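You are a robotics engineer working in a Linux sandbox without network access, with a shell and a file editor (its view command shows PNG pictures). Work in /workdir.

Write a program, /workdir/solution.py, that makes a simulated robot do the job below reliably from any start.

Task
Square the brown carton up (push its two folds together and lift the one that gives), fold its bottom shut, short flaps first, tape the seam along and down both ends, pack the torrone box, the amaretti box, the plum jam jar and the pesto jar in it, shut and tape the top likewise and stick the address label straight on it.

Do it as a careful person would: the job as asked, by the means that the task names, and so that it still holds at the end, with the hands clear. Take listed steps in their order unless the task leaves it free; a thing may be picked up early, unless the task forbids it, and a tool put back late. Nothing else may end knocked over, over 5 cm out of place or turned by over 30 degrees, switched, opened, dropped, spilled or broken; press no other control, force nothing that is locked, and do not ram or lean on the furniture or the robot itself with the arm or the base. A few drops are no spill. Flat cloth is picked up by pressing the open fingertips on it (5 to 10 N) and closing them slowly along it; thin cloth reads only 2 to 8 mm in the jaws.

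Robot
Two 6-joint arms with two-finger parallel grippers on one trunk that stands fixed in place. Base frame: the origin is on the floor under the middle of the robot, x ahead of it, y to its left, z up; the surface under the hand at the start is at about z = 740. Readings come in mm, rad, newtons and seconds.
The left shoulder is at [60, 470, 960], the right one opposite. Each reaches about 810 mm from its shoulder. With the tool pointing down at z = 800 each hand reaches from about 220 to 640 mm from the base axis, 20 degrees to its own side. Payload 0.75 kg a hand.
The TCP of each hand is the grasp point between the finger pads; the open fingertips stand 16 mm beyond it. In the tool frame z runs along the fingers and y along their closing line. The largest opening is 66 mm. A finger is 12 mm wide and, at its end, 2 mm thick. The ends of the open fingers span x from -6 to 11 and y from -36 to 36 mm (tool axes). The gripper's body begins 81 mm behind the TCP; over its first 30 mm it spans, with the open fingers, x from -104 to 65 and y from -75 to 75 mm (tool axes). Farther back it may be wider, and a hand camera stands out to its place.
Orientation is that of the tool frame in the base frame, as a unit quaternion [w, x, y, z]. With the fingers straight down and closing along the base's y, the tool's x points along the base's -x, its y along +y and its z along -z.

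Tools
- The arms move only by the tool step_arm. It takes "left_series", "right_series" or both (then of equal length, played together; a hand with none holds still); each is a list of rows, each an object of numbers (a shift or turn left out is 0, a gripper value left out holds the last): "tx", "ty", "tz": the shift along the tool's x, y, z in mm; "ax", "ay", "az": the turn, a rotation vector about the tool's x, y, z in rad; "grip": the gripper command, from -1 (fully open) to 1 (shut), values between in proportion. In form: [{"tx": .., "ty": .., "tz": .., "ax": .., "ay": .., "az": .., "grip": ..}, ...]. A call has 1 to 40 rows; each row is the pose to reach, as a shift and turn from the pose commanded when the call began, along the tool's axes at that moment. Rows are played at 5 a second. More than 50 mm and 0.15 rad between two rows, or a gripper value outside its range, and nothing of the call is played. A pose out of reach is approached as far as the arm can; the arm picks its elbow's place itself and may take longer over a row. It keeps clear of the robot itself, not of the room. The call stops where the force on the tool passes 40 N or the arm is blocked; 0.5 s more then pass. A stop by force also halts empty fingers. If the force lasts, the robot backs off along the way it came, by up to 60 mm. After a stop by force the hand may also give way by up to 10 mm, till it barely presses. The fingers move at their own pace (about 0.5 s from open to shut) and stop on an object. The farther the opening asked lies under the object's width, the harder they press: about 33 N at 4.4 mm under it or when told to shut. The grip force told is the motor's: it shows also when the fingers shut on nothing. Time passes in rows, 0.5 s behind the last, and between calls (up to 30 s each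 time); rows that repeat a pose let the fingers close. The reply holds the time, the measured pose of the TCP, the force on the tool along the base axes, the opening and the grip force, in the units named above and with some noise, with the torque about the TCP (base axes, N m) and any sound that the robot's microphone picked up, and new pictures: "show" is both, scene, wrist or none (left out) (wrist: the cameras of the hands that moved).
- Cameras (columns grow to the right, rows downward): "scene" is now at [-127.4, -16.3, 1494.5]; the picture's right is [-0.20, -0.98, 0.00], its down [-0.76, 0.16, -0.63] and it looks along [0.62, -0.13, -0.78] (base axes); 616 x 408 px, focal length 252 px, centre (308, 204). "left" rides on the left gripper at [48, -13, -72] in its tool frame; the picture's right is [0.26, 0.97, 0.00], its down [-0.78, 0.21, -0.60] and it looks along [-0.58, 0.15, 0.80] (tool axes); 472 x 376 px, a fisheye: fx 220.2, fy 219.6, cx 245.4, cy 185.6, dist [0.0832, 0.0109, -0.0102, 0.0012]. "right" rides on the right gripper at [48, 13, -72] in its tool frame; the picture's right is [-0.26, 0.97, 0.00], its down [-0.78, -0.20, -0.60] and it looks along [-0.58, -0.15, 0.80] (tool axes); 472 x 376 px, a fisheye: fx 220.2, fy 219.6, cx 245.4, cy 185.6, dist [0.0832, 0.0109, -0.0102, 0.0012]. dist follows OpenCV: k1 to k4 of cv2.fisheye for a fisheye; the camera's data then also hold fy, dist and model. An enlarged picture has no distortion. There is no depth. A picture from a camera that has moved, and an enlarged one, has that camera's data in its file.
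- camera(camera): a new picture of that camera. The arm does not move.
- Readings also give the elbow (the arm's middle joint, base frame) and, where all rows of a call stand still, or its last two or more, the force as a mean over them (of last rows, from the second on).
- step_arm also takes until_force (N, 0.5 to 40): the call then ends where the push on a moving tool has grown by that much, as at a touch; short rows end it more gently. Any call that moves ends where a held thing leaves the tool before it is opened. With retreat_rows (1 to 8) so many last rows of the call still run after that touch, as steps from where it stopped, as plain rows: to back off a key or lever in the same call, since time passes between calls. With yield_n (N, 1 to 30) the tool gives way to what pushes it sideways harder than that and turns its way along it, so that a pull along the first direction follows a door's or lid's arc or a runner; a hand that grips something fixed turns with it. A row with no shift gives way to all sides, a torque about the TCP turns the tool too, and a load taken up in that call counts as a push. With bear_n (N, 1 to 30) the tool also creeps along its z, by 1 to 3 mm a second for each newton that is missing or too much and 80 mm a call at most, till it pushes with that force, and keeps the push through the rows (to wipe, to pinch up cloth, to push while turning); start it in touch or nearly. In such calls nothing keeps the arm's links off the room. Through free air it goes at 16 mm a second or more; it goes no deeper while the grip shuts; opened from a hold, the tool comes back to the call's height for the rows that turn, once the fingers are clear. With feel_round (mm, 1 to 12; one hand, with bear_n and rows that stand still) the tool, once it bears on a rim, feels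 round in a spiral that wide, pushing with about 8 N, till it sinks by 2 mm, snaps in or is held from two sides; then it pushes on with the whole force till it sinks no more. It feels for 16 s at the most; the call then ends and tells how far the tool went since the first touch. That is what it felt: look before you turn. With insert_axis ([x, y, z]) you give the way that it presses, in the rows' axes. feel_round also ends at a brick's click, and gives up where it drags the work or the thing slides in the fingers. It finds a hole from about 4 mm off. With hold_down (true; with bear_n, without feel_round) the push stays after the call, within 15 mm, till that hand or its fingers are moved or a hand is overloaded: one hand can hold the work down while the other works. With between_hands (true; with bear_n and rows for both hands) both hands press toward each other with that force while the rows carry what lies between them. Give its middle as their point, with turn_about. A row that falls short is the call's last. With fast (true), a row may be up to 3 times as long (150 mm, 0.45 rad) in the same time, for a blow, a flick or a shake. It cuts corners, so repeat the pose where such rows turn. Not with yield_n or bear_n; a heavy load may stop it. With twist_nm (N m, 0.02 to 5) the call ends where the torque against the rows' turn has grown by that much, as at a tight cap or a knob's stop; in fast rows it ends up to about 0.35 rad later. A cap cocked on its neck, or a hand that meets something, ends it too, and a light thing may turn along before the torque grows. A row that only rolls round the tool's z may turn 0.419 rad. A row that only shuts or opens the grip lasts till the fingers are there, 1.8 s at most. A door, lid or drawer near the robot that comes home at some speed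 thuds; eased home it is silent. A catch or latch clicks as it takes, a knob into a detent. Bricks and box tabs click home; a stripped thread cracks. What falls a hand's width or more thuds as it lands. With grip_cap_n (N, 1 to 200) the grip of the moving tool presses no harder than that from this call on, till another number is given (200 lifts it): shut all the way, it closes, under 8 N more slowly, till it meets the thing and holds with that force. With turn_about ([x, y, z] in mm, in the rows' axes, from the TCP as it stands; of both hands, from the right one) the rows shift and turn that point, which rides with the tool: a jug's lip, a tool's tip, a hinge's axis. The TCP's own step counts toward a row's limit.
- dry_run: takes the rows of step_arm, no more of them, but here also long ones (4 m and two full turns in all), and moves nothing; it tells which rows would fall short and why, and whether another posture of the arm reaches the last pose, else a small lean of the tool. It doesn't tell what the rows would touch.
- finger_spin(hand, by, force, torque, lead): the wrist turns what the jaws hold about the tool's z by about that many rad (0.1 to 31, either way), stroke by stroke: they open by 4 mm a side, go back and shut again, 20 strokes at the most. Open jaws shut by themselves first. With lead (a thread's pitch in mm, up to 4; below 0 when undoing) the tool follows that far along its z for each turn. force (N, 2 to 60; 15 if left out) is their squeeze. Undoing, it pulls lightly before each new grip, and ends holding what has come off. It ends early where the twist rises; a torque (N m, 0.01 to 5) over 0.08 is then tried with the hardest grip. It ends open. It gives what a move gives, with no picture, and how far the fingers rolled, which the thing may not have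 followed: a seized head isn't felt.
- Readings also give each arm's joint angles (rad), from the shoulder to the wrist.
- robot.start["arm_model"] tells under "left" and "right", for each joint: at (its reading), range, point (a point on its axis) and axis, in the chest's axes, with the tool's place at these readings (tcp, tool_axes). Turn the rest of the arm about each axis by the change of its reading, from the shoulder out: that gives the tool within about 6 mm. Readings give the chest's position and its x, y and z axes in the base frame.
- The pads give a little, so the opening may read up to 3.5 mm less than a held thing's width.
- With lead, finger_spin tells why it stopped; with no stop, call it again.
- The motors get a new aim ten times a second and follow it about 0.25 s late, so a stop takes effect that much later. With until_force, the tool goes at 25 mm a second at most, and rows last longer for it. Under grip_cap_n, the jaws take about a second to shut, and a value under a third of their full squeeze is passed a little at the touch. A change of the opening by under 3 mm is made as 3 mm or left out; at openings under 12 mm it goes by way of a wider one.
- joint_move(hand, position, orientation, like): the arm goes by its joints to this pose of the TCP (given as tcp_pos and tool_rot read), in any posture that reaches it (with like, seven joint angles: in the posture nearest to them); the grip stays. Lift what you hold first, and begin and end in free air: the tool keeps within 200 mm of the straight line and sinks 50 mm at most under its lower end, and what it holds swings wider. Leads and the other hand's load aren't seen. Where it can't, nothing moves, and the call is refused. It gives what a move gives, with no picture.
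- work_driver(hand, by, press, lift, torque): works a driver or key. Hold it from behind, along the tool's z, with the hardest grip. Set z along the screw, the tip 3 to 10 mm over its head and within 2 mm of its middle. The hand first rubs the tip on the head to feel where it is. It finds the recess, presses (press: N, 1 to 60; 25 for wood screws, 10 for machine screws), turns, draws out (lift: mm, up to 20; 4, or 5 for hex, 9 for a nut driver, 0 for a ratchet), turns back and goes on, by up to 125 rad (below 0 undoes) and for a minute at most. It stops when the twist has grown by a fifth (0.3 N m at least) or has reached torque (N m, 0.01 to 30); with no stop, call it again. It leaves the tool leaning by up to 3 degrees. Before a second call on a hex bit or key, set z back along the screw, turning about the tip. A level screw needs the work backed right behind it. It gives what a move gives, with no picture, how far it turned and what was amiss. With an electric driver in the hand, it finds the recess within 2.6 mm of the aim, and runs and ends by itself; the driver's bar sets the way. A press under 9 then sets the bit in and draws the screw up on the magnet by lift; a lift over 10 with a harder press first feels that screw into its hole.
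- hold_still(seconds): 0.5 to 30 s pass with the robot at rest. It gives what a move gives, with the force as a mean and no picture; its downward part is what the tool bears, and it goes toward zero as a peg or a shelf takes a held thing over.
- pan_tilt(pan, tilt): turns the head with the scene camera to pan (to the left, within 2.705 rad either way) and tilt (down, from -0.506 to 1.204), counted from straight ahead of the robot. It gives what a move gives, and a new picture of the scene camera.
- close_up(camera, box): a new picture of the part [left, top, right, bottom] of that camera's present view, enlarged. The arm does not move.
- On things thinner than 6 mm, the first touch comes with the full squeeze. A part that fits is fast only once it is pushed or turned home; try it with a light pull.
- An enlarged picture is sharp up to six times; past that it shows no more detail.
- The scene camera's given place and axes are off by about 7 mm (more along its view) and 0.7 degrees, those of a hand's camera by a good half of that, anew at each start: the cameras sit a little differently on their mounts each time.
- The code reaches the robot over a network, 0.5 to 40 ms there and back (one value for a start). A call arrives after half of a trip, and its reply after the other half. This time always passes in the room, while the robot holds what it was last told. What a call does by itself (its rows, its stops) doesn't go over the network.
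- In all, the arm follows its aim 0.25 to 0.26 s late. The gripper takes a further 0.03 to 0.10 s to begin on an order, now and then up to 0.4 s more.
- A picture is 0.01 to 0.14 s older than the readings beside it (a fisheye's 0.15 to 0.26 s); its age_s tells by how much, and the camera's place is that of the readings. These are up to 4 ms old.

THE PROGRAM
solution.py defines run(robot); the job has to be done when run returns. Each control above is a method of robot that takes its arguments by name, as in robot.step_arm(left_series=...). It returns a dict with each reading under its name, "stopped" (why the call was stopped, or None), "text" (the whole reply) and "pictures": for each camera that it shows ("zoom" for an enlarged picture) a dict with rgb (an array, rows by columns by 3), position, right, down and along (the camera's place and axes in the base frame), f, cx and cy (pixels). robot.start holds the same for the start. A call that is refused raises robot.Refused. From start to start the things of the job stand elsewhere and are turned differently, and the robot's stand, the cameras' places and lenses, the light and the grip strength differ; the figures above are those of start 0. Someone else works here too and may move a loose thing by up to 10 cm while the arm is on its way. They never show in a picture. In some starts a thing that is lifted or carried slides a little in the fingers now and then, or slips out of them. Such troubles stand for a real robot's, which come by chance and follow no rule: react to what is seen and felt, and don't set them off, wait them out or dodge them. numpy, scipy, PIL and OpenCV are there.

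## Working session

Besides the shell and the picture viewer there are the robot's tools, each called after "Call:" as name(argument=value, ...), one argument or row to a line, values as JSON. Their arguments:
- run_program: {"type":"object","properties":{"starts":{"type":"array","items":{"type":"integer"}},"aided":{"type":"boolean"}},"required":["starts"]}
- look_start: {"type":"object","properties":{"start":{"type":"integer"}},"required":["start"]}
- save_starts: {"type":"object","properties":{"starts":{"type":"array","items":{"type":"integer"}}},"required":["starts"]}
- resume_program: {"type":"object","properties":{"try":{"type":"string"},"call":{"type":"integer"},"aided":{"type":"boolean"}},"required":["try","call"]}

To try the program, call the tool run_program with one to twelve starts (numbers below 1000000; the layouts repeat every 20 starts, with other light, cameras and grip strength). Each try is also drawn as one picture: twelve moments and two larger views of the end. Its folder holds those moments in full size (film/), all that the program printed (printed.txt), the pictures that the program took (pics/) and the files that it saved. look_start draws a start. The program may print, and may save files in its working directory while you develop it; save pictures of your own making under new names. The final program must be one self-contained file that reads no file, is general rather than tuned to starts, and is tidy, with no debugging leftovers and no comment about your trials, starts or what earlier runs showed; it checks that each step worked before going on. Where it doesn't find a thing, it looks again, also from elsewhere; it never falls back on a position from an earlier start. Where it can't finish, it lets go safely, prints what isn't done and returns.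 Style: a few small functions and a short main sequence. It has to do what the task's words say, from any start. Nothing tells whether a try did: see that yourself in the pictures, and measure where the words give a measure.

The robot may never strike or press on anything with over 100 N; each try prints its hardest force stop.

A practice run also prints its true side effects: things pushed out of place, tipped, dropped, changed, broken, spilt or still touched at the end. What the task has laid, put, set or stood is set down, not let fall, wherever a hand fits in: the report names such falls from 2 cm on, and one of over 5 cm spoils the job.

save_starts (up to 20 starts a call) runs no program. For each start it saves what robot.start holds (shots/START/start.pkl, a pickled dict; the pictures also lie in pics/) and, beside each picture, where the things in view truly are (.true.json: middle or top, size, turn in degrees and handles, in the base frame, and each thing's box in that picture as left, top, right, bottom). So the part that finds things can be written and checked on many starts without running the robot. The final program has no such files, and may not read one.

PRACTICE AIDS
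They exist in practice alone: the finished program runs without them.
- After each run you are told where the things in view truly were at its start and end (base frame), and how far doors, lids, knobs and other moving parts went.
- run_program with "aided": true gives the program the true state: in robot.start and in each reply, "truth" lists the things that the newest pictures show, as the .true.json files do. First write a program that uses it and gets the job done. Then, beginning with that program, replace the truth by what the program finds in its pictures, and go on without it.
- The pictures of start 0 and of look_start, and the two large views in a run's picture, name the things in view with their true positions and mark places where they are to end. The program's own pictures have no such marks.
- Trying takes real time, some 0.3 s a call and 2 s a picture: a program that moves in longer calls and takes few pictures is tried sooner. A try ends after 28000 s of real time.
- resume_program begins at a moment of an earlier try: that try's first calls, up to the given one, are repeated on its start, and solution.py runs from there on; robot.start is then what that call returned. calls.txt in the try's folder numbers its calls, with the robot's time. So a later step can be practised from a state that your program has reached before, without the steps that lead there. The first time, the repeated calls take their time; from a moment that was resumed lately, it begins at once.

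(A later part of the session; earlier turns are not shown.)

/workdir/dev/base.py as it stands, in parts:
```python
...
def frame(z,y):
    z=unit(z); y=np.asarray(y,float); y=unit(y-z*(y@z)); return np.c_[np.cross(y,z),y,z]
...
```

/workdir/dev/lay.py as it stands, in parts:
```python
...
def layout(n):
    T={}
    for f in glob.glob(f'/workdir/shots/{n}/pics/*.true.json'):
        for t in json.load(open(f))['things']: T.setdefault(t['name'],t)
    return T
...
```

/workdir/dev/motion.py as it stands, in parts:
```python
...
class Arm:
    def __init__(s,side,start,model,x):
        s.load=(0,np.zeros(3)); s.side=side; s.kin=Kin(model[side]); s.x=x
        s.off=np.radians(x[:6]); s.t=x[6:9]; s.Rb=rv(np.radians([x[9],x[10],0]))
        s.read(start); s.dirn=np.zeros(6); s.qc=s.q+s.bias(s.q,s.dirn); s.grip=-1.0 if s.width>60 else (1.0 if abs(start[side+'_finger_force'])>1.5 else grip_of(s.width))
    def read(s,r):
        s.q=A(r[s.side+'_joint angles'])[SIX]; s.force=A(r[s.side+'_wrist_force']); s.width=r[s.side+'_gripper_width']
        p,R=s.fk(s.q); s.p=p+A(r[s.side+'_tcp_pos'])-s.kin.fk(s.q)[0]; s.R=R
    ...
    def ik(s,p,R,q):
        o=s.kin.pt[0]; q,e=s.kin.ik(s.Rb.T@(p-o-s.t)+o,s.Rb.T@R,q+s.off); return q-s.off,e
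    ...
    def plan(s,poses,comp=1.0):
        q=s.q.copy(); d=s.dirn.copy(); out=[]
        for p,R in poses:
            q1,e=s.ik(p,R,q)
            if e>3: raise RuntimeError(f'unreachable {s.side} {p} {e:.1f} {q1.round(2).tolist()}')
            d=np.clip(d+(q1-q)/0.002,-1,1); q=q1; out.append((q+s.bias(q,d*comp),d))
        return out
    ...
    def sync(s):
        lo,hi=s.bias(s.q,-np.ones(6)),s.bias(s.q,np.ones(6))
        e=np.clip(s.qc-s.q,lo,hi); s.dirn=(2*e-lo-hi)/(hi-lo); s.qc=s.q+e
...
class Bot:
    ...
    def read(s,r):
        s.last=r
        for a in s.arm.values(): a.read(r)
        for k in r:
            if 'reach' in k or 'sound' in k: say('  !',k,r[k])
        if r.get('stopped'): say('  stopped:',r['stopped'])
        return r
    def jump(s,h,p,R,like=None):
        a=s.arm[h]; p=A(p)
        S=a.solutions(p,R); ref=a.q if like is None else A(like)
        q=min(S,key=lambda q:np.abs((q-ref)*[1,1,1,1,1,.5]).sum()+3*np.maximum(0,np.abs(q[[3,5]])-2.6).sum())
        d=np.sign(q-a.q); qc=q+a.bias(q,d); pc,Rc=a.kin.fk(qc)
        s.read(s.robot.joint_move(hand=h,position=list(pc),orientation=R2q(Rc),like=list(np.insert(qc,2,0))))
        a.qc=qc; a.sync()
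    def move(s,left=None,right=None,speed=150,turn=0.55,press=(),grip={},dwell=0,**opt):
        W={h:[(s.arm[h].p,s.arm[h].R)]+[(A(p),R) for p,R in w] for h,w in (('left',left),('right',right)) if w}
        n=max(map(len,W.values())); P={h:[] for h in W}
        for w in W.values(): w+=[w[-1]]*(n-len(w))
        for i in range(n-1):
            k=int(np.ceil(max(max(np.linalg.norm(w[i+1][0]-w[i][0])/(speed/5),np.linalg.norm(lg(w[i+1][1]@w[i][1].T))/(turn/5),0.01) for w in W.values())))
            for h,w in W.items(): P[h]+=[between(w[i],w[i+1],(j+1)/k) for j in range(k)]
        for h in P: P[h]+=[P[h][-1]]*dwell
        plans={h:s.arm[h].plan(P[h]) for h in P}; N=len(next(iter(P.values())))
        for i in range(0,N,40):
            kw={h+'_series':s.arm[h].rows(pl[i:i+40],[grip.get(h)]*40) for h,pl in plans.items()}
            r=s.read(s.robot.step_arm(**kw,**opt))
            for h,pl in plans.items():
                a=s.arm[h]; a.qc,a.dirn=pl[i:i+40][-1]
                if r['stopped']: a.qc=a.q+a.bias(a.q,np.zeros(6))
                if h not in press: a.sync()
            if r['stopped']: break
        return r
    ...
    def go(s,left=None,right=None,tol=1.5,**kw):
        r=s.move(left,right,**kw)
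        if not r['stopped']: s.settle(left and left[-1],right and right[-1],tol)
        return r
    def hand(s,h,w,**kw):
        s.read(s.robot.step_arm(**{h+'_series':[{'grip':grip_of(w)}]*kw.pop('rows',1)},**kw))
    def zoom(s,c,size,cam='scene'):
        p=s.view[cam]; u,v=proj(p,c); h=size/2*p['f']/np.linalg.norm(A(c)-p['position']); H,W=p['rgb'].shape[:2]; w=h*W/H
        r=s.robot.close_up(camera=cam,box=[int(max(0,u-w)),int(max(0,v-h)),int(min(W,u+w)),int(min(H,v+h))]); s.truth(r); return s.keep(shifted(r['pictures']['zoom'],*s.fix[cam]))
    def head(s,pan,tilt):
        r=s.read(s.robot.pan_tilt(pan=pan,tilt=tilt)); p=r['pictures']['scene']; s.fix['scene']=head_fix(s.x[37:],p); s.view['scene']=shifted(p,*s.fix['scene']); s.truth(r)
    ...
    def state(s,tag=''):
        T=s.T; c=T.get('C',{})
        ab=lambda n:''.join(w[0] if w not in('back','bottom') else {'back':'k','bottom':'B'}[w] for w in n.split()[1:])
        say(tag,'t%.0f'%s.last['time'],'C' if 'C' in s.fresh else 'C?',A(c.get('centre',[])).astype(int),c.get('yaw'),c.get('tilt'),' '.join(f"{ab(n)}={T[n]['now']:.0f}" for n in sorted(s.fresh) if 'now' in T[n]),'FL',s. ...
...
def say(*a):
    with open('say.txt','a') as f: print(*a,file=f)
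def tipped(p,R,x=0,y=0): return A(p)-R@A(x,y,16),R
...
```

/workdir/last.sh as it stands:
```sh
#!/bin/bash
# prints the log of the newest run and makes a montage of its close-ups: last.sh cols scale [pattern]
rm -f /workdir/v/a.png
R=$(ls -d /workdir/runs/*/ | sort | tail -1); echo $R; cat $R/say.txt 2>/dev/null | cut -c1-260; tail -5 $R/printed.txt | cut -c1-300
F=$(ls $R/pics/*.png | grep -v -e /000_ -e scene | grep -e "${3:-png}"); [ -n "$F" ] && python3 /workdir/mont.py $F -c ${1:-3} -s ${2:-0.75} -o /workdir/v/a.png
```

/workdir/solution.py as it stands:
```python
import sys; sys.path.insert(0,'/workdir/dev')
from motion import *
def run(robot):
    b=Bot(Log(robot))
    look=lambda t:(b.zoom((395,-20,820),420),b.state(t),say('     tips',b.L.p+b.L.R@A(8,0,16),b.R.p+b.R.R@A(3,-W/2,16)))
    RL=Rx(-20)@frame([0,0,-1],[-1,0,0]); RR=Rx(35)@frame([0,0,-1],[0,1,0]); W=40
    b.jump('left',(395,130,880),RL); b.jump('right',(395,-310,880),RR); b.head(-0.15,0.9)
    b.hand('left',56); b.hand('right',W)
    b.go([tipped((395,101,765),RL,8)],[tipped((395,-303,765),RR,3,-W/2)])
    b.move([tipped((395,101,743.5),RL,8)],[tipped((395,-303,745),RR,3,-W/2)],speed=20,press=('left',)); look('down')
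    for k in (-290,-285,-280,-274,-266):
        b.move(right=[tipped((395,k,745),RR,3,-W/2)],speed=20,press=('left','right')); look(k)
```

View /workdir/start0/pics/000_scene.png

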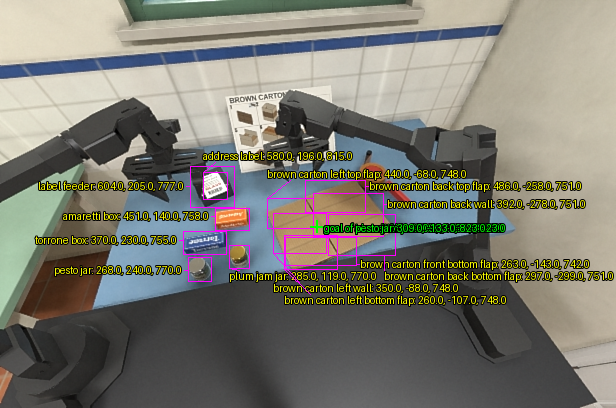

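```bash
cd /workdir; python3 -c "
import sys; sys.path.insert(0,'dev')
from lay import *
T=layout(14)
for k,t in T.items(): print(t)
"; ls v; ls runs/002_start0/pics runs/003_start0/pics | head -40; python3 dev/lay.py; cp v/a.png v/lay.png
```

```text
{'name': 'brown carton', 'centre': [395.0, -20.0, 742.0], 'size': [230.0, 111.0, 4.0], 'yaw': -90.0, 'tilt': 0, 'foot_top_z': [740.0, 743.0]}
{'name': 'torrone box', 'centre': [360.0, 195.0, 755.0], 'size': [130.0, 45.0, 30.0], 'yaw': -89.0, 'tilt': 0, 'foot_top_z': [740.0, 770.0], 'box': [267, 219, 310, 241]}
{'name': 'brown carton inside', 'top': [345.0, -20.0, 823.0], 'size': [218.0, 148.0], 'yaw': -90.0}
{'name': 'amaretti box', 'centre': [443.0, 190.0, 758.0], 'size': [110.0, 55.0, 36.0], 'yaw': -89.0, 'tilt': 0, 'foot_top_z': [740.0, 776.0], 'box': [279, 198, 314, 222]}
{'name': 'plum jam jar', 'centre': [271.0, 140.0, 770.0], 'size': [54.0, 54.0, 60.0], 'yaw': -75.0, 'tilt': 0, 'foot_top_z': [740.0, 800.0], 'box': [290, 242, 308, 266]}
{'name': 'pesto jar', 'centre': [370.0, 320.0, 770.0], 'size': [54.0, 54.0, 60.0], 'yaw': 120.0, 'tilt': 0, 'foot_top_z': [740.0, 800.0], 'box': [244, 207, 262, 229]}
{'name': 'address label', 'centre': [555.0, 190.0, 815.0], 'size': [76.0, 114.0, 0.0], 'yaw': -90.0, 'tilt': 0, 'foot_top_z': [814.0, 816.0], 'box': [290, 163, 318, 189]}
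{'name': 'brown carton left bottom flap', 'centre': [303.0, 15.0, 748.0], 'handles': [[270.0, -11.0, 749.0]], 'moves': 'turns', 'axis': [0.0, -1.0, 0.03], 'pivot': [343.0, 15.0, 748.0], 'now': 0.0, 'shut_open': [90.0, 0.0], 'box': [314, 241, 369, 274]}
{'name': 'brown carton front bottom flap', 'centre': [299.0, -20.0, 742.0], 'handles': [[266.0, 17.0, 742.0]], 'moves': 'turns', 'axis': [0.0, 1.0, 0.0], 'pivot': [339.0, -20.0, 742.0], 'now': 0.0, 'shut_open': [90.0, 0.0], 'box': [314, 252, 391, 282]}
{'name': 'brown carton back bottom flap', 'centre': [299.0, -180.0, 751.0], 'handles': [[266.0, -217.0, 751.0]], 'moves': 'turns', 'axis': [0.0, -1.0, 0.0], 'pivot': [339.0, -180.0, 751.0], 'now': 0.0, 'shut_open': [90.0, 0.0], 'box': [369, 251, 451, 292]}
{'name': 'brown carton left wall', 'centre': [395.0, 15.0, 748.0], 'moves': 'turns', 'axis': [-1.0, 0.0, 0.0], 'pivot': [395.0, -65.0, 749.0], 'now': 2.0, 'shut_open': [90.0, 0.0], 'box': [318, 216, 372, 250]}
{'name': 'brown carton back wall', 'centre': [395.0, -180.0, 751.0], 'moves': 'turns', 'axis': [-1.0, 0.0, 0.0], 'pivot': [395.0, -295.0, 749.0], 'now': 178.0, 'shut_open': [90.0, 0.0], 'box': [369, 222, 450, 266]}
{'name': 'brown carton left top flap', 'centre': [487.0, 15.0, 748.0], 'handles': [[520.0, 15.0, 748.0]], 'moves': 'turns', 'axis': [0.0, 1.0, -0.03], 'pivot': [447.0, 15.0, 748.0], 'now': 0.0, 'shut_open': [90.0, 0.0], 'box': [326, 198, 373, 223]}
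{'name': 'brown carton front top flap', 'centre': [491.0, -20.0, 742.0], 'handles': [[524.0, -20.0, 742.0]], 'moves': 'turns', 'axis': [0.0, -1.0, 0.0], 'pivot': [451.0, -20.0, 742.0], 'now': 0.0, 'shut_open': [90.0, 0.0], 'box': [372, 205, 375, 222]}
{'name': 'label feeder', 'centre': [581.0, 190.0, 777.0], 'size': [120.0, 118.0, 75.0], 'yaw': -90.0, 'tilt': 0, 'foot_top_z': [740.0, 815.0], 'box': [286, 158, 325, 197]}
{'name': 'brown carton back top flap', 'centre': [491.0, -180.0, 751.0], 'handles': [[524.0, -180.0, 751.0]], 'moves': 'turns', 'axis': [0.0, 1.0, 0.0], 'pivot': [451.0, -180.0, 751.0], 'now': 0.0, 'shut_open': [90.0, 0.0], 'box': [374, 204, 445, 234]}
a.png
b.png
m.png
runs/002_start0/pics:
000_left.json
000_left.png
000_right.json
000_right.png
000_scene.json
000_scene.png
003_scene.json
003_scene.png
004_zoom.json
004_zoom.png
005_zoom.json
005_zoom.png
006_zoom.json
006_zoom.png
007_zoom.json
007_zoom.png
008_zoom.json
008_zoom.png
009_right.json
009_right.png

runs/003_start0/pics:
000_left.json
000_left.png
000_right.json
000_right.png
000_scene.json
000_scene.png
003_scene.json
003_scene.png
004_zoom.json
004_zoom.png
005_zoom.json
005_zoom.png
006_zoom.json
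006_zoom.png
007_zoom.json
007_zoom.png
008_zoom.json
```

View /workdir/v/lay.png

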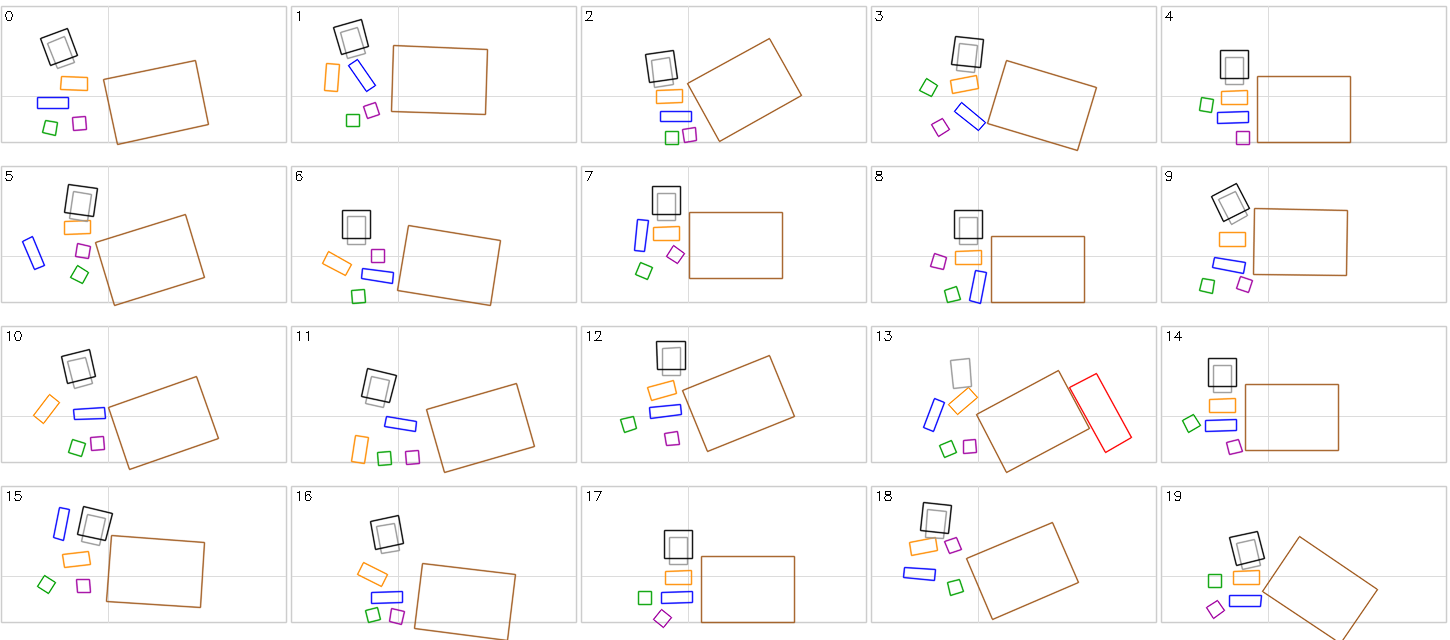

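```bash
cd /workdir; cat mont.py; cat runs/010_start14/solution.py; cat runs/010_start14/say.txt; python3 mont.py runs/002_start0/pics/004_zoom.png runs/002_start0/pics/005_zoom.png -c 2 -s 1 -o v/a.png; cat runs/027_start14/solution.py; ls runs/010_start14 runs/010_start14/*
```

```text
import sys
from PIL import Image, ImageDraw
def montage(files,out,cols=3,scale=1.0,crop=None,labels=None):
    ims=[Image.open(f).convert('RGB') if isinstance(f,str) else f for f in files]
    if crop: ims=[i.crop(crop) for i in ims]
    ims=[i.resize((int(i.width*scale),int(i.height*scale)),Image.LANCZOS) for i in ims]
    w=max(i.width for i in ims);h=max(i.height for i in ims)
    rows=(len(ims)+cols-1)//cols
    M=Image.new('RGB',(w*cols,h*rows))
    d=ImageDraw.Draw(M)
    for k,i in enumerate(ims):
        M.paste(i,((k%cols)*w,(k//cols)*h))
        t=labels[k] if labels else (files[k].split('/')[-1][:-4] if isinstance(files[k],str) else str(k))
        d.rectangle([(k%cols)*w,(k//cols)*h,(k%cols)*w+6*len(t)+4,(k//cols)*h+12],fill=(0,0,0))
        d.text(((k%cols)*w+2,(k//cols)*h),t,fill=(255,255,0))
    M.save(out)
if __name__=='__main__':
    import argparse
    a=argparse.ArgumentParser();a.add_argument('f',nargs='+');a.add_argument('-o',default='v/m.png');a.add_argument('-c',type=int,default=3);a.add_argument('-s',type=float,default=1.0);a.add_argument('--crop')
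    a=a.parse_args()
    montage(a.f,a.o,a.c,a.s,tuple(map(int,a.crop.split(','))) if a.crop else None)
import sys; sys.path.insert(0,'/workdir/dev')
from motion import *
def run(robot):
    b=Bot(Log(robot)); b.head(-0.15,0.9)
    look=lambda t:(b.zoom((395,-40,820),420),b.state(t))
    RL=frame([0,0,-1],[-1,0,0])
    RR=Rx(25)@frame([0,0,-1],[-1,0,0])
    b.jump('left',(380,110,880),RL); b.jump('right',(365,-320,880),RR)
    b.hand('left',36); b.hand('right',30)
    b.go([tipped((380,100,790),RL,8)],[tipped((365,-303,790),RR,-2)])
    b.go([tipped((380,100,742),RL,8)],[tipped((365,-303,747),RR,-2)],speed=40)
    b.move([tipped((380,97,742),RL,8)],[tipped((365,-292,747),RR,-2)],speed=20,press=('left','right'))
    def arc(t,r=156,y=-135): t=np.radians(t); return tipped((365,y-r*np.cos(t),743.5+r*np.sin(t)-2),RR,-2)
    b.move(right=[arc(t) for t in (3,6,10,15,20,30,40,50,55)],speed=60,press=('right',)); look(55)
    b.move([tipped((380,104,760),RL,8),tipped((380,150,900),RL,8)]); look('left off')
    c=A(b.T['C']['centre']); RP=frame([1,0,-1.1],[0,1,0]); p=c+[-118,-45,0]
    b.jump('left',p+[-70,0,120],RP); b.hand('left',66)
    b.go([tipped(p+[-30,0,25],RP,8),tipped(p+[0,0,8],RP,8)]); b.move([tipped(p+[0,0,-8],RP,8)],speed=20,press=('left',)); look('pressed')
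    y=b.T['C']['centre'][1]-115
    for T in ([60,70,80,90],[100,110,120]):
        b.move(right=[arc(t,150,y-3) for t in T],speed=60); look(T[-1])
        b.move(right=[(b.R.p+[0,-140,0],RR)],speed=80); look('back')
55 t20 C [396 -20 742] -90.0 0 kBf=0 kw=127 fBf=0 lBf=0 ltf=-0 lw=53 rBf=-0 rtf=-0 rw=53 FL [-4.  8.  7.] FR [-1. -6. -1.]
left off t21 C [396   6 742] -82.0 0 kBf=0 ktf=0 kw=168 ftf=1 lBf=0 ltf=-0 lw=12 rBf=-0 FL [-1.  1. -3.] FR [-0. -0. -2.]
pressed t28 C [396   6 742] -82.0 0 kBf=0 ktf=0 kw=168 fBf=1 lBf=0 ltf=-0 lw=12 rBf=-0 FL [-1.  2.  4.] FR [-0. -1. -1.]
90 t32 C [396   6 742] -82.0 0 kBf=0 ktf=0 kw=168 fBf=1 ftf=1 lBf=0 ltf=-0 lw=12 rBf=-0 FL [0. 3. 4.] FR [-5. -6. -0.]
back t34 C [396   6 742] -82.0 0 kBf=0 ktf=0 kw=168 fBf=1 lBf=0 ltf=-0 lw=12 rBf=-0 FL [-1.  3.  4.] FR [ 5.  3. -2.]
120 t39 C [396   6 742] -82.0 0 kBf=0 ktf=0 kw=168 fBf=1 ftf=1 lBf=0 ltf=-0 lw=12 rBf=-0 FL [-1.  3.  4.] FR [-5. -6. -0.]
back t41 C [396   6 742] -82.0 0 kBf=0 ktf=0 kw=168 fBf=1 lBf=0 ltf=-0 lw=12 rBf=-0 FL [-0.  2.  4.] FR [ 6.  4. -1.]
import sys; sys.path.insert(0,'/workdir/dev')
from motion import *
def run(robot):
    b=Bot(Log(robot))
    def shift(h,p,yaw,w,to,toyaw,cap,up=15):
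        R=Rz(yaw)@DOWN; R2=Rz(toyaw)@DOWN; p=A(p); to=A(*to,p[2]); Z=A(0,0,1)
        b.jump(h,p+110*Z,R); b.hand(h,66); b.go(**{h:[(p+50*Z,R)]}); b.go(**{h:[(p,R)]},speed=70)
        b.hand(h,0,rows=1,grip_cap_n=cap); say('grip',b.arm[h].width,b.last[h+'_finger_force'])
        b.move(**{h:[(p+up*Z,R),(to+up*Z,R2),(to,R2)]},speed=120); b.hand(h,66,grip_cap_n=200); b.move(**{h:[(to+110*Z,R2)]})
    shift('left',(370,320,795),0,54,(370,420),0,15)
    shift('left',(271,140,795),0,54,(260,400),0,15)
    shift('left',(360,195,766),91,45,(280,310),91,10)
    shift('left',(443,190,770),91,55,(470,330),91,10)
    shift('right',(368,-422,782),10,22,(368,-560),10,200,2)
    b.jump('left',(330,250,950),DOWN); b.jump('right',(330,-450,950),DOWN); b.head(-0.15,0.9); b.read(robot.hold_still(seconds=.5))
runs/010_start14/calls.txt
runs/010_start14/film.png
runs/010_start14/log.pkl
runs/010_start14/p001.pkl
runs/010_start14/p002.pkl
runs/010_start14/p003.pkl
runs/010_start14/p004.pkl
runs/010_start14/p005.pkl
runs/010_start14/p006.pkl
runs/010_start14/p007.pkl
runs/010_start14/printed.txt
runs/010_start14/say.txt
runs/010_start14/solution.py

runs/010_start14:
calls.txt
film
film.png
log.pkl
p001.pkl
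p002.pkl
p003.pkl
p004.pkl
p005.pkl
p006.pkl
p007.pkl
pics
printed.txt
say.txt
solution.py

runs/010_start14/film:
00_0s.png
01_1s.png
02_1s.png
03_7s.png
04_12s.png
05_20s.png
06_20s.png
07_26s.png
08_32s.png
09_39s.png
10_39s.png
11_41s.png

runs/010_start14/pics:
000_left.json
000_left.png
000_right.json
000_right.png
000_scene.json
000_scene.png
001_scene.json
001_scene.png
017_zoom.json
017_zoom.png
019_zoom.json
019_zoom.png
028_zoom.json
028_zoom.png
031_zoom.json
031_zoom.png
033_zoom.json
033_zoom.png
036_zoom.json
036_zoom.png
038_zoom.json
038_zoom.png
```

View /workdir/v/a.png

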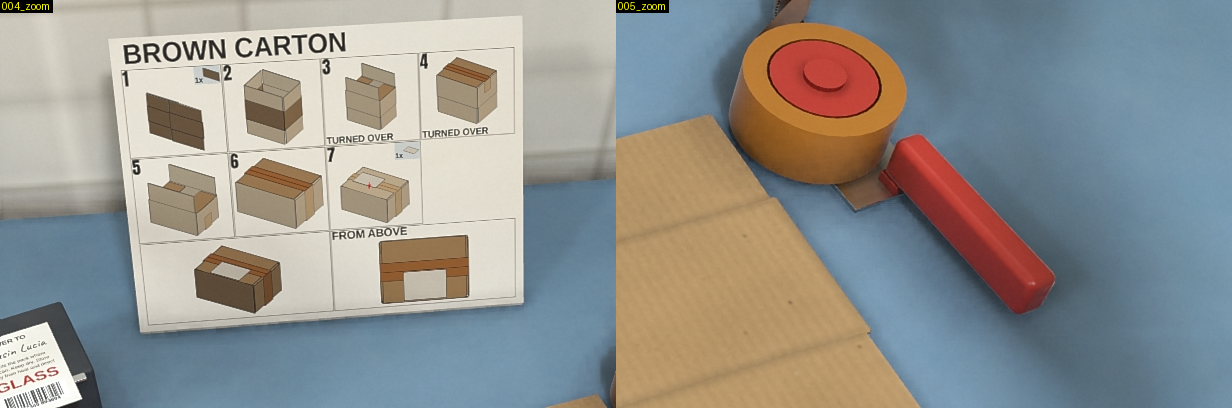

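```bash
cd /workdir; cat > solution.py <<'EOF'
import sys; sys.path.insert(0,'/workdir/dev')
from motion import *
def run(robot):
    b=Bot(Log(robot))
    look=lambda t:(b.zoom((360,-60,820),420),b.state(t))
    RD=frame([0,0,-1],[-1,0,0]); RE=frame([0,0,-1],[1,0,0])
    b.jump('left',(395,50,850),DOWN); b.jump('right',(395,-250,850),DOWN); b.head(-0.15,0.9)
    b.go([tipped((395,50,756),DOWN)],[tipped((395,-250,758),DOWN)])
    b.move([tipped((395,50,744),DOWN)],[tipped((395,-250,746),DOWN)],speed=20,press=('left','right')); look('pressed'); say(b.L.p,b.R.p)
    b.move([tipped((345,10,744),DOWN)],[tipped((345,-290,746),DOWN)],speed=40,press=('left','right')); look('dragged'); say(b.L.p,b.R.p)
    b.move([(b.L.p+[0,40,120],DOWN)],[(b.R.p+[0,-40,120],DOWN)]); look('off')
    c=A(b.T['C']['centre']); x,y=c[:2]
    RL=Rx(-15)@RD; RR=Rx(20)@DOWN
    b.jump('left',(x,y+150,880),RL); b.jump('right',(x,y-280,880),RR)
    b.hand('left',56)
    b.go([tipped((x,y+121,765),RL,8)],[tipped((x,y-283,765),RR,3,-33)])
    b.move([tipped((x,y+121,743.5),RL,8)],[tipped((x,y-283,745),RR,3,-33)],speed=20,press=('left',)); look('down')
    for k in (-265,-250,-235):
        b.move(right=[tipped((x,y+k,745),RR,3,-33)],speed=20,press=('left','right')); look(k); say('     tips',b.L.p+b.L.R@A(8,0,16),b.R.p+b.R.R@A(3,-33,16))
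    for z in (755,770,790):
        b.move(right=[tipped((x,y+k,z),RR,3,-33)],speed=20,press=('left','right')); look(z); say('     tips',b.L.p+b.L.R@A(8,0,16),b.R.p+b.R.R@A(3,-33,16))
EOF
python3 dev/fake.py 027_start14 47
```

```text
fake ok 34 calls 32 s
```

Call:
resume_program(
  try="027_start14",
  call=47,
  aided=true,
)

```text
start 14: the program ran to its end; ended at 100 s after 34 calls; force stops 0; side effects: gift carton right is still touched; gift carton left is still touched; picture: runs/030_start14/film.png
truly, at the start (base frame, mm): brown carton middle [395.0, -20.0, 742.0], turned -90.0 degrees; torrone box middle [360.0, 195.0, 755.0], turned -89.0 degrees; brown carton inside top [345.0, -20.0, 823.0], turned -90.0 degrees; amaretti box middle [443.0, 190.0, 758.0], turned -89.0 degrees; plum jam jar middle [271.0, 140.0, 770.0], turned -75.0 degrees; pesto jar middle [370.0, 320.0, 770.0], turned 120.0 degrees; address label middle [555.0, 190.0, 815.0], turned -90.0 degrees; brown carton left bottom flap middle [303.0, 15.0, 748.0], turned to 0.0 degrees (shut 90.0, open 0.0); brown carton front bottom flap middle [299.0, -20.0, 742.0], turned to 0.0 degrees (shut 90.0, open 0.0); brown carton back bottom flap middle [299.0, -180.0, 751.0], turned to 0.0 degrees (shut 90.0, open 0.0); brown carton left wall middle [395.0, 15.0, 748.0], turned to 2.0 degrees (shut 90.0, open 0.0); brown carton back wall middle [395.0, -180.0, 751.0], turned to 178.0 degrees (shut 90.0, open 0.0); brown carton left top flap middle [487.0, 15.0, 748.0], turned to 0.0 degrees (shut 90.0, open 0.0); brown carton front top flap middle [491.0, -20.0, 742.0], turned to 0.0 degrees (shut 90.0, open 0.0); label feeder middle [581.0, 190.0, 777.0],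 turned -90.0 degrees; brown carton back top flap middle [491.0, -180.0, 751.0], turned to 0.0 degrees (shut 90.0, open 0.0)
truly, at the end (base frame, mm): brown carton middle [365.0, -46.0, 755.0], turned -91.0 degrees; torrone box middle [280.0, 309.0, 755.0], turned -89.0 degrees; brown carton inside top [316.0, -36.0, 836.0], turned -91.0 degrees; amaretti box middle [477.0, 341.0, 758.0], turned -88.0 degrees; plum jam jar middle [258.0, 401.0, 770.0], turned -77.0 degrees; pesto jar middle [371.0, 419.0, 770.0], turned 120.0 degrees; address label middle [563.0, 197.0, 815.0], turned -101.0 degrees; brown carton left wall middle [366.0, -11.0, 757.0], turned to 2.0 degrees (shut 90.0, open 0.0); brown carton back wall middle [364.0, -204.0, 783.0], turned to 178.0 degrees (shut 90.0, open 0.0); brown carton back top flap middle [460.0, -205.0, 783.0], turned to 0.0 degrees (shut 90.0, open 0.0); brown carton left bottom flap middle [273.0, -10.0, 757.0], turned to 0.0 degrees (shut 90.0, open 0.0); brown carton left top flap middle [458.0, -12.0, 757.0], turned to 0.0 degrees (shut 90.0, open 0.0); brown carton back bottom flap middle [267.0, -203.0, 783.0], turned to 0.0 degrees (shut 90.0, open 0.0); brown carton front bottom flap middle [269.0, -45.0, 755.0], turned to 0.0 degrees (shut 90.0, open 0.0); brown carton front top flap middle [462.0, -47.0, 755.0], turned to 0.0 degrees (shut 90.0, open 0.0); red tape gun middle [417.0, -532.0, 769.0], turned 11.0 degrees
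truly, parts that move: brown carton left bottom flap turns from 90 (shut) to 0 (open) degrees: 0 at the start, 0 to 0 on the way, 0 at the end; brown carton front bottom flap turns from 90 (shut) to 0 (open) degrees: 0 at the start, 0 to 0 on the way, 0 at the end; brown carton back bottom flap turns from 90 (shut) to 0 (open) degrees: 0 at the start, 0 to 0 on the way, 0 at the end; brown carton left wall turns from 90 (shut) to 0 (open) degrees: 2 at the start, 2 to 2.1 on the way, 2 at the end; brown carton back wall turns from 90 (shut) to 0 (open) degrees: 178 at the start, 178 to 178 on the way, 178 at the end; brown carton left top flap turns from 90 (shut) to 0 (open) degrees: 0 at the start, 0 to 0 on the way, 0 at the end; brown carton front top flap turns from 90 (shut) to 0 (open) degrees: 0 at the start, 0 to 0 on the way, 0 at the end; brown carton back top flap turns from 90 (shut) to 0 (open) degrees: 0 at the start, 0 to 0 on the way, 0 at the end
```

```bash
cd /workdir; ./last.sh 4 0.55 zoom
```

```text
/workdir/runs/030_start14/
pressed t73 C [395 -20 744] -90.0 1 kBf=0 ktf=0 kw=178 ftf=0 lBf=0 ltf=0 lw=2 rBf=-0 rw=2 FL [-3.  2. 10.] FR [-6. -5. 19.]
[399.3  47.2 770. ] [ 394.7 -249.2  767.7]
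dragged t75 C [361 -53 743] -91.0 1 kBf=0 kw=178 fBf=0 ftf=0 lBf=0 ltf=0 lw=2 rBf=-0 rw=2 FL [-3.  8.  7.] FR [6. 5. 3.]
[359.   11.2 768.8] [ 351.2 -285.7  768.9]
off t77 C [361 -54 742] -92.0 0 kBf=0 ktf=0 kw=178 fBf=0 lBf=0 ltf=0 lw=2 rBf=-0 rw=2 FL [ 5. -9. -1.] FR [-1.  1. -4.]
down t86 C [361 -54 742] -92.0 0 kBf=0 ktf=0 kw=178 fBf=0 lBf=0 ltf=0 lw=2 rBf=-0 rw=2 FL [ 0. -0.  7.] FR [2. 2. 4.]
-265 t88 C [361 -53 742] -91.0 0 kBf=0 ktf=0 kw=178 fBf=0 lBf=0 ltf=0 lw=2 rBf=-0 rw=2 FL [-1.  2.  8.] FR [-4. -7.  2.]
     tips [362.1  64.1 747.6] [ 361.3 -327.5  742.8]
-250 t90 C [363 -52 742] -91.0 0 kBf=0 ktf=0 kw=178 fBf=0 lBf=0 ltf=0 lw=2 rBf=-0 rw=2 FL [-1.  4. 11.] FR [ -5. -14.   2.]
     tips [362.3  65.4 747.2] [ 365.4 -325.5  741.5]
-235 t92 C [365 -48 742] -90.0 0 kBf=0 ktf=0 kw=178 fBf=0 lBf=0 ltf=0 lw=2 rBf=-0 rw=2 FL [-1.  7. 14.] FR [ -7. -22.   8.]
     tips [364.1  68.4 747.4] [ 368.9 -322.3  741.6]
755 t95 C [365 -48 744] -90.0 1 kBf=0 ktf=0 kw=178 fBf=0 lBf=0 ltf=0 lw=2 rBf=-0 rw=2 FL [-2.  9. 15.] FR [  2. -18.  -5.]
     tips [364.3  68.9 747.4] [ 370.  -321.6  749.6]
770 t97 C [365 -47 749] -90.0 4 kBf=0 ktf=0 kw=178 fBf=0 lBf=0 ltf=0 lw=2 rBf=-0 rw=2 FL [-2.  8. 15.] FR [ -0. -19.  -4.]
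     tips [365.   70.  747.2] [ 370.  -320.   766.1]
790 t100 C [365 -46 755] -91.0 7 kBf=0 ktf=0 kw=178 fBf=0 lBf=0 ltf=0 lw=2 rBf=-0 rw=2 FL [-2. 10. 16.] FR [ -0. -17.  -3.]
     tips [365.2  70.4 747.3] [ 369.  -317.9  786.2]
```

View /workdir/v/a.png

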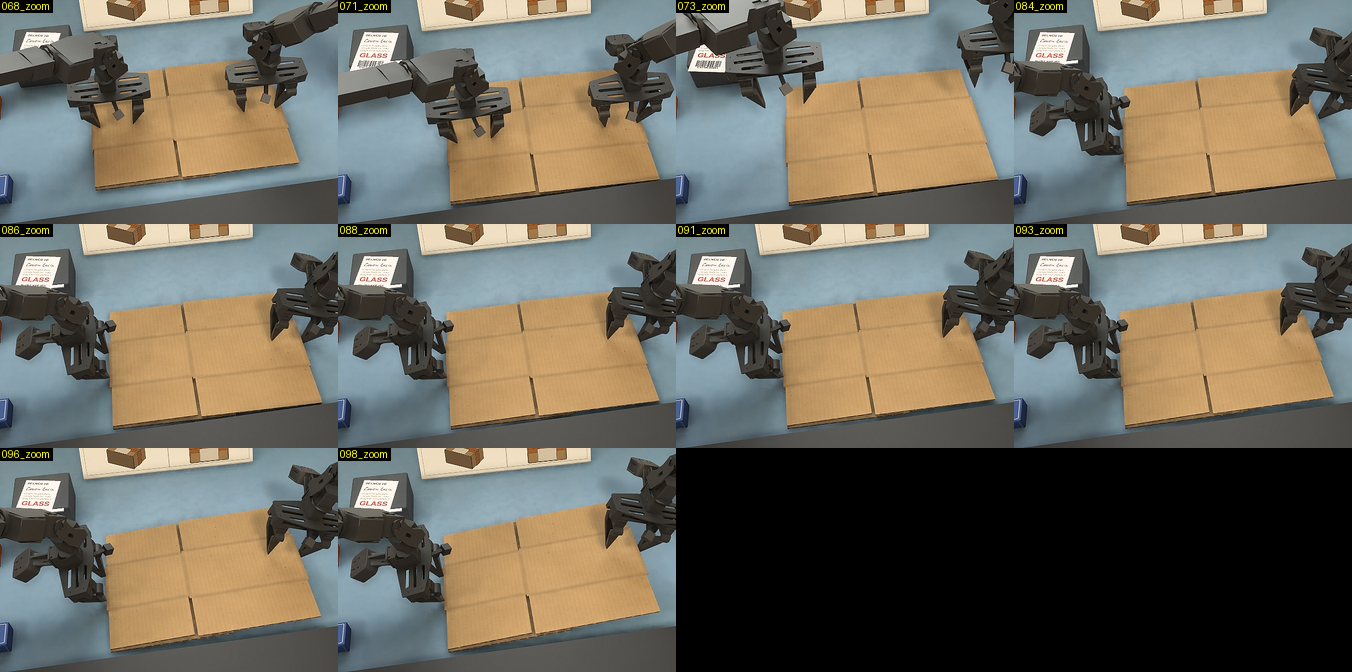

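```bash
cd /workdir; tail -32 runs/030_start14/calls.txt | cut -c1-90; cat runs/009_start14/solution.py | tail -12; cat runs/009_start14/say.txt; python3 mont.py runs/009_start14/pics/*zoom.png -c 4 -s 0.55 -o v/a.png
```

```text
50 67.9 s pan_tilt
51 69.0 s step_arm
52 69.9 s step_arm
53 70.6 s step_arm
54 71.3 s step_arm
55 72.7 s step_arm
56 72.7 s close_up
57 75.1 s step_arm
58 75.1 s close_up
59 76.6 s step_arm
60 76.7 s close_up
61 78.5 s joint_move
62 79.9 s joint_move
63 80.8 s step_arm
64 82.2 s step_arm
65 82.9 s step_arm
66 83.6 s step_arm
67 84.4 s step_arm
68 86.2 s step_arm
69 86.2 s close_up
70 87.8 s step_arm
71 87.8 s close_up
72 89.5 s step_arm
73 89.5 s close_up
74 92.1 s step_arm
75 92.1 s close_up
76 94.7 s step_arm
77 94.7 s close_up
78 97.2 s step_arm
79 97.3 s close_up
80 100.0 s step_arm
81 100.0 s close_up
    RR=Rx(25)@frame([0,0,-1],[-1,0,0])
    b.jump('left',(380,110,880),RL); b.jump('right',(365,-320,880),RR)
    b.hand('left',36); b.hand('right',30)
    b.go([tipped((380,100,790),RL,8)],[tipped((365,-303,790),RR,-2)])
    b.go([tipped((380,100,742),RL,8)],[tipped((365,-303,747),RR,-2)],speed=40)
    look('down')
    b.move([tipped((380,97,742),RL,8)],[tipped((365,-292,747),RR,-2)],speed=20,press=('left','right'))
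    look('touch')
    def arc(t,r=156): t=np.radians(t); return tipped((365,-135-r*np.cos(t),743.5+r*np.sin(t)-2),RR,-2)
    for T in ([3,6,10],[15,20,30],[40,50,60],[70,80]):
        b.move(right=[arc(t) for t in T],speed=40,press=('right',)); look(T[-1]); say(b.R.p-arc(T[-1])[0])
    b.move(right=[arc(t,180) for t in (60,40,20)],speed=60); look('back')
down t14 C [395 -20 742] -90.0 0 kBf=0 ktf=0 kw=178 fBf=0 ftf=0 lBf=0 ltf=0 lw=2 FL [ 5. -7. -4.] FR [-2.  0. -4.]
touch t15 C [395 -19 742] -90.0 0 kBf=0 kw=178 fBf=0 ftf=0 lBf=0 ltf=0 lw=2 rBf=-0 FL [-3.  6.  1.] FR [-4. -2.  2.]
10 t17 C [395 -19 747] -90.0 3 kBf=0 kw=178 fBf=0 ftf=0 lBf=0 ltf=0 lw=2 rBf=-0 FL [-2.  6.  2.] FR [ 0. -4. -5.]
[ 2.8 -5.4 -0.1]
30 t19 C [396 -15 762] -91.0 10 kBf=0 kw=178 fBf=0 ftf=0 lBf=0 ltf=0 lw=2 rBf=-0 FL [-2.  7.  3.] FR [-1. -9. -3.]
[  5.4 -14.7  -0.9]
60 t22 C [397 -16 742] -90.0 0 kBf=0 kw=124 fBf=0 lBf=0 ltf=0 lw=56 rBf=-0 rtf=-0 rw=56 FL [-3.  8.  2.] FR [-1. -5. -3.]
[ 3.5 -7.1  0.7]
80 t25 C [404 -13 742] -93.0 0 kBf=0 kw=116 fBf=0 lBf=0 ltf=0 lw=64 rBf=-0 rtf=-0 rw=64 FL [-5. 17. 10.] FR [ -7. -24.   1.]
[ 19.1 -35.2  -6.6]
back t28 C [399 -21 742] -90.0 0 kBf=0 kw=163 fBf=-0 ftf=0 lBf=-0 ltf=-0 lw=17 rBf=-0 FL [-3.  6.  2.] FR [1. 1. 3.]
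```

View /workdir/v/a.png

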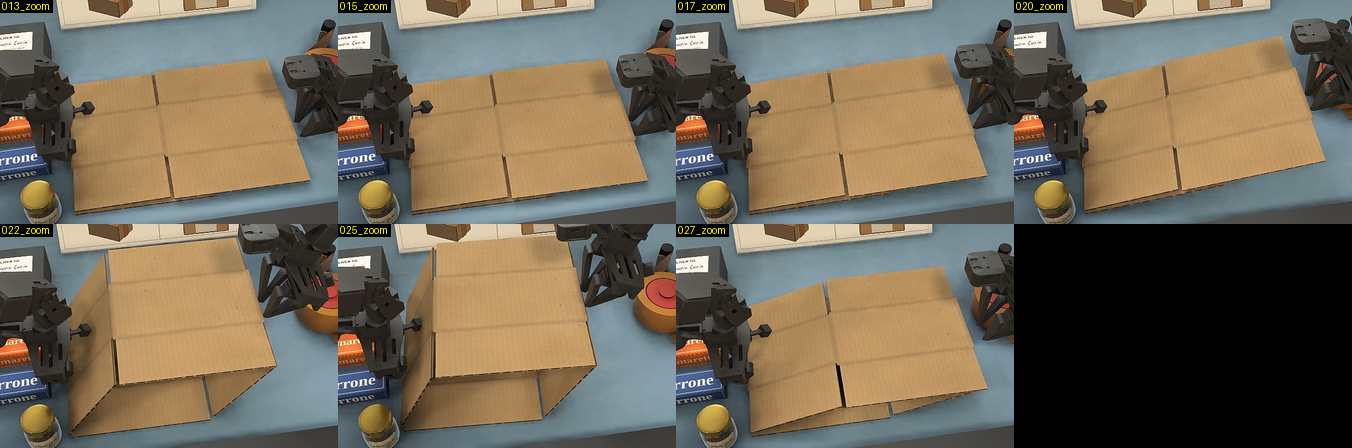

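```bash
cd /workdir; cat > solution.py <<'EOF'
import sys; sys.path.insert(0,'/workdir/dev')
from motion import *
def run(robot):
    b=Bot(Log(robot)); b.head(-0.15,0.9)
    look=lambda t:(b.zoom((360,-60,820),420),b.state(t),say('     tips',b.L.p+b.L.R@A(8,0,16),b.R.p+b.R.R@A(3,-33,16)))
    RR=Rx(20)@DOWN; x=361
    b.R.qc=b.R.plan([tipped((x,-289,790),RR,3,-33)])[0][0]
    for y,z in ((-280,800),(-270,810),(-260,820),(-250,835),(-240,850),(-225,865)):
        b.move(right=[tipped((x,y,z),RR,3,-33)],speed=20,press=('left','right')); look((y,z))
EOF
python3 dev/fake.py 030_start14 80
```

```text
fake ok 13 calls 17 s
```

Call:
resume_program(
  try="030_start14",
  call=80,
  aided=true,
)

```text
start 14: the program crashed; ended at 114 s after 10 calls; force stops 0; side effects: gift carton right is still touched; gift carton left is still touched; picture: runs/031_start14/film.png
truly, at the start (base frame, mm): brown carton middle [395.0, -20.0, 742.0], turned -90.0 degrees; torrone box middle [360.0, 195.0, 755.0], turned -89.0 degrees; brown carton inside top [345.0, -20.0, 823.0], turned -90.0 degrees; amaretti box middle [443.0, 190.0, 758.0], turned -89.0 degrees; plum jam jar middle [271.0, 140.0, 770.0], turned -75.0 degrees; pesto jar middle [370.0, 320.0, 770.0], turned 120.0 degrees; address label middle [555.0, 190.0, 815.0], turned -90.0 degrees; brown carton left bottom flap middle [303.0, 15.0, 748.0], turned to 0.0 degrees (shut 90.0, open 0.0); brown carton front bottom flap middle [299.0, -20.0, 742.0], turned to 0.0 degrees (shut 90.0, open 0.0); brown carton back bottom flap middle [299.0, -180.0, 751.0], turned to 0.0 degrees (shut 90.0, open 0.0); brown carton left wall middle [395.0, 15.0, 748.0], turned to 2.0 degrees (shut 90.0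, open 0.0); brown carton back wall middle [395.0, -180.0, 751.0], turned to 178.0 degrees (shut 90.0, open 0.0); brown carton left top flap middle [487.0, 15.0, 748.0], turned to 0.0 degrees (shut 90.0, open 0.0); brown carton front top flap middle [491.0, -20.0, 742.0], turned to 0.0 degrees (shut 90.0, open 0.0); label feeder middle [581.0, 190.0, 777.0], turned -90.0 degrees; brown carton back top flap middle [491.0, -180.0, 751.0], turned to 0.0 degrees (shut 90.0, open 0.0)
truly, at the end (base frame, mm): brown carton middle [373.0, -38.0, 771.0], turned -89.0 degrees; torrone box middle [280.0, 309.0, 755.0], turned -89.0 degrees; brown carton inside top [323.0, -17.0, 850.0], turned -89.0 degrees; amaretti box middle [477.0, 341.0, 758.0], turned -88.0 degrees; plum jam jar middle [258.0, 401.0, 770.0], turned -77.0 degrees; pesto jar middle [371.0, 419.0, 770.0], turned 120.0 degrees; address label middle [563.0, 197.0, 815.0], turned -101.0 degrees; brown carton left wall middle [372.0, -2.0, 768.0], turned to 2.1 degrees (shut 90.0, open 0.0); brown carton back wall middle [375.0, -190.0, 821.0], turned to 178.0 degrees (shut 90.0, open 0.0); brown carton right bottom flap middle [283.0, -226.0, 823.0], turned to -0.0 degrees (shut 90.0, open 0.0); brown carton back top flap middle [471.0, -188.0, 821.0], turned to 0.0 degrees (shut 90.0, open 0.0); brown carton left bottom flap middle [280.0, -3.0, 768.0], turned to 0.0 degrees (shut 90.0, open 0.0); brown carton left top flap middle [465.0, -1.0, 768.0], turned to 0.0 degrees (shut 90.0, open 0.0); brown carton back bottom flap middle [278.0, -191.0, 821.0], turned to 0.0 degrees (shut 90.0, open 0.0); brown carton front bottom flap middle [277.0, -39.0, 771.0], turned to 0.0 degrees (shut 90.0, open 0.0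); brown carton front top flap middle [469.0, -36.0, 771.0], turned to 0.0 degrees (shut 90.0, open 0.0)
truly, parts that move: brown carton left bottom flap turns from 90 (shut) to 0 (open) degrees: 0 at the start, 0 to 0 on the way, 0 at the end; brown carton front bottom flap turns from 90 (shut) to 0 (open) degrees: 0 at the start, 0 to 0 on the way, 0 at the end; brown carton back bottom flap turns from 90 (shut) to 0 (open) degrees: 0 at the start, 0 to 0 on the way, 0 at the end; brown carton left wall turns from 90 (shut) to 0 (open) degrees: 2 at the start, 2 to 2.1 on the way, 2.1 at the end; brown carton back wall turns from 90 (shut) to 0 (open) degrees: 178 at the start, 178 to 178 on the way, 178 at the end; brown carton left top flap turns from 90 (shut) to 0 (open) degrees: 0 at the start, 0 to 0 on the way, 0 at the end; brown carton front top flap turns from 90 (shut) to 0 (open) degrees: 0 at the start, 0 to 0 on the way, 0 at the end; brown carton back top flap turns from 90 (shut) to 0 (open) degrees: 0 at the start, 0 to 0 on the way, 0 at the end
Traceback (most recent call last):
  File "solution.py", line 9, in run
    b.move(right=[tipped((x,y,z),RR,3,-33)],speed=20,press=('left','right')); look((y,z))
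    ~~~~~~^^^^^^^^^^^^^^^^^^^^^^^^^^^^^^^^^^^^^^^^^^^^^^^^^^^^^^^^^^^^^^^^^^
  File "/workdir/dev/motion.py", line 84, in move
    r=s.read(s.robot.step_arm(**kw,**opt))
             ~~~~~~~~~~~~~~~~^^^^^^^^^^^^
  File "/workdir/dev/base.py", line 58, in call
    r=getattr(s.r,name)(**kw); s.put(name,kw,r); return r
Refused: row 1 steps farther than a row can; nothing moved
```

```bash
cd /workdir; ./last.sh 3 0.55 zoom
```

```text
/workdir/runs/031_start14/
(-280, 800) t104 C [367 -45 759] -90.0 8 kBf=0 ktf=0 kw=178 fBf=0 lBf=0 ltf=0 lw=2 rBf=-0 rw=2 FL [-3. 10. 16.] FR [ -0. -22.  -3.]
     tips [365.7  71.  747.4] [ 373.1 -315.5  798.7]
(-270, 810) t107 C [369 -43 762] -90.0 10 kBf=0 ktf=0 kw=178 fBf=0 lBf=0 ltf=0 lw=2 rBf=-0 rw=2 FL [-2. 11. 16.] FR [ -1. -26.   0.]
     tips [366.8  72.6 747.4] [ 376.5 -312.   810.1]
(-260, 820) t110 C [371 -41 765] -89.0 12 kBf=0 ktf=0 kw=178 fBf=0 lBf=0 ltf=0 lw=2 rBf=-0 rw=2 FL [-3. 11. 17.] FR [ -4. -29.   4.]
     tips [368.3  74.5 747.2] [ 379.6 -308.4  819.5]
(-250, 835) t114 C [373 -38 771] -89.0 15 kBf=0 ktf=0 kw=178 fBf=0 lBf=0 ltf=0 lw=2 rBf=-0 rw=2 FL [-2. 13. 17.] FR [ -2. -30.   3.]
     tips [370.1  76.6 747.1] [ 382.4 -299.7  835.8]
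           ~~~~~~~~~~~~^^
Refused: row 1 steps farther than a row can; nothing moved
```

View /workdir/v/a.png

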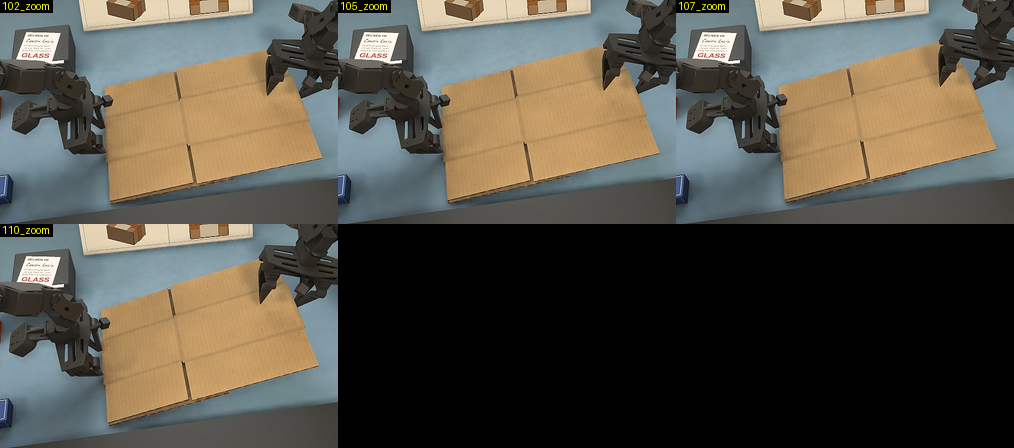

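```bash
cd /workdir; python3 - <<'EOF'
s=open('dev/motion.py').read()
s=s.replace("W={h:[(s.arm[h].p,s.arm[h].R)]+","W={h:[s.arm[h].goal or (s.arm[h].p,s.arm[h].R)]+")
s=s.replace("s.load=(0,np.zeros(3));","s.goal=None; s.load=(0,np.zeros(3));")
s=s.replace("q=s.q.copy(); d=s.dirn.copy(); out=[]","q=s.q.copy() if s.goal is None else s.ik(*s.goal,s.q)[0]; d=s.dirn.copy(); out=[]")
s=s.replace("""                if h not in press: a.sync()
""","""                a.goal=P[h][i:i+40][-1] if h in press and not r['stopped'] else None
                if h not in press and (i+40>=N or r['stopped']): a.sync()
""")
s=s.replace("a.qc=qc; a.sync()","a.qc=qc; a.goal=None; a.sync()")
open('dev/motion.py','w').write(s)
EOF
cat > solution.py <<'EOF'
import sys; sys.path.insert(0,'/workdir/dev')
from motion import *
def run(robot):
    b=Bot(Log(robot)); b.head(-0.15,0.9)
    look=lambda t:(b.zoom((360,-60,820),420),b.state(t),say('     tips',b.L.p+b.L.R@A(8,0,16),b.R.p+b.R.R@A(-2,0,16)))
    RD=frame([0,0,-1],[-1,0,0]); x,y=361,-54
    RL=Rx(-30)@RD; RR=Rx(35)@RD; both=('left','right')
    b.jump('left',(x,y+150,880),RL); b.jump('right',(x,y-300,880),RR)
    b.hand('left',56); b.hand('right',56)
    b.go([tipped((x,y+120,765),RL,8)],[tipped((x,y-283,765),RR,-2)])
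    b.go(right=[tipped((x,y-283,749.5),RR,-2)],speed=20,tol=.7)
    b.move([tipped((x,y+120,745),RL,8)],speed=20,press=both); look('down')
    b.move([tipped((x,y+110,745),RL,8)],[tipped((x,y-265,749.5),RR,-2)],speed=20,press=both); look('push')
    for k,z in ((-260,760),(-255,775),(-245,795),(-235,815)):
        b.move(right=[tipped((x,y+k,z),RR,-2)],speed=20,press=both); look((k,z))
EOF
python3 dev/fake.py 030_start14 59
```

```text
fake ok 25 calls 22 s
```

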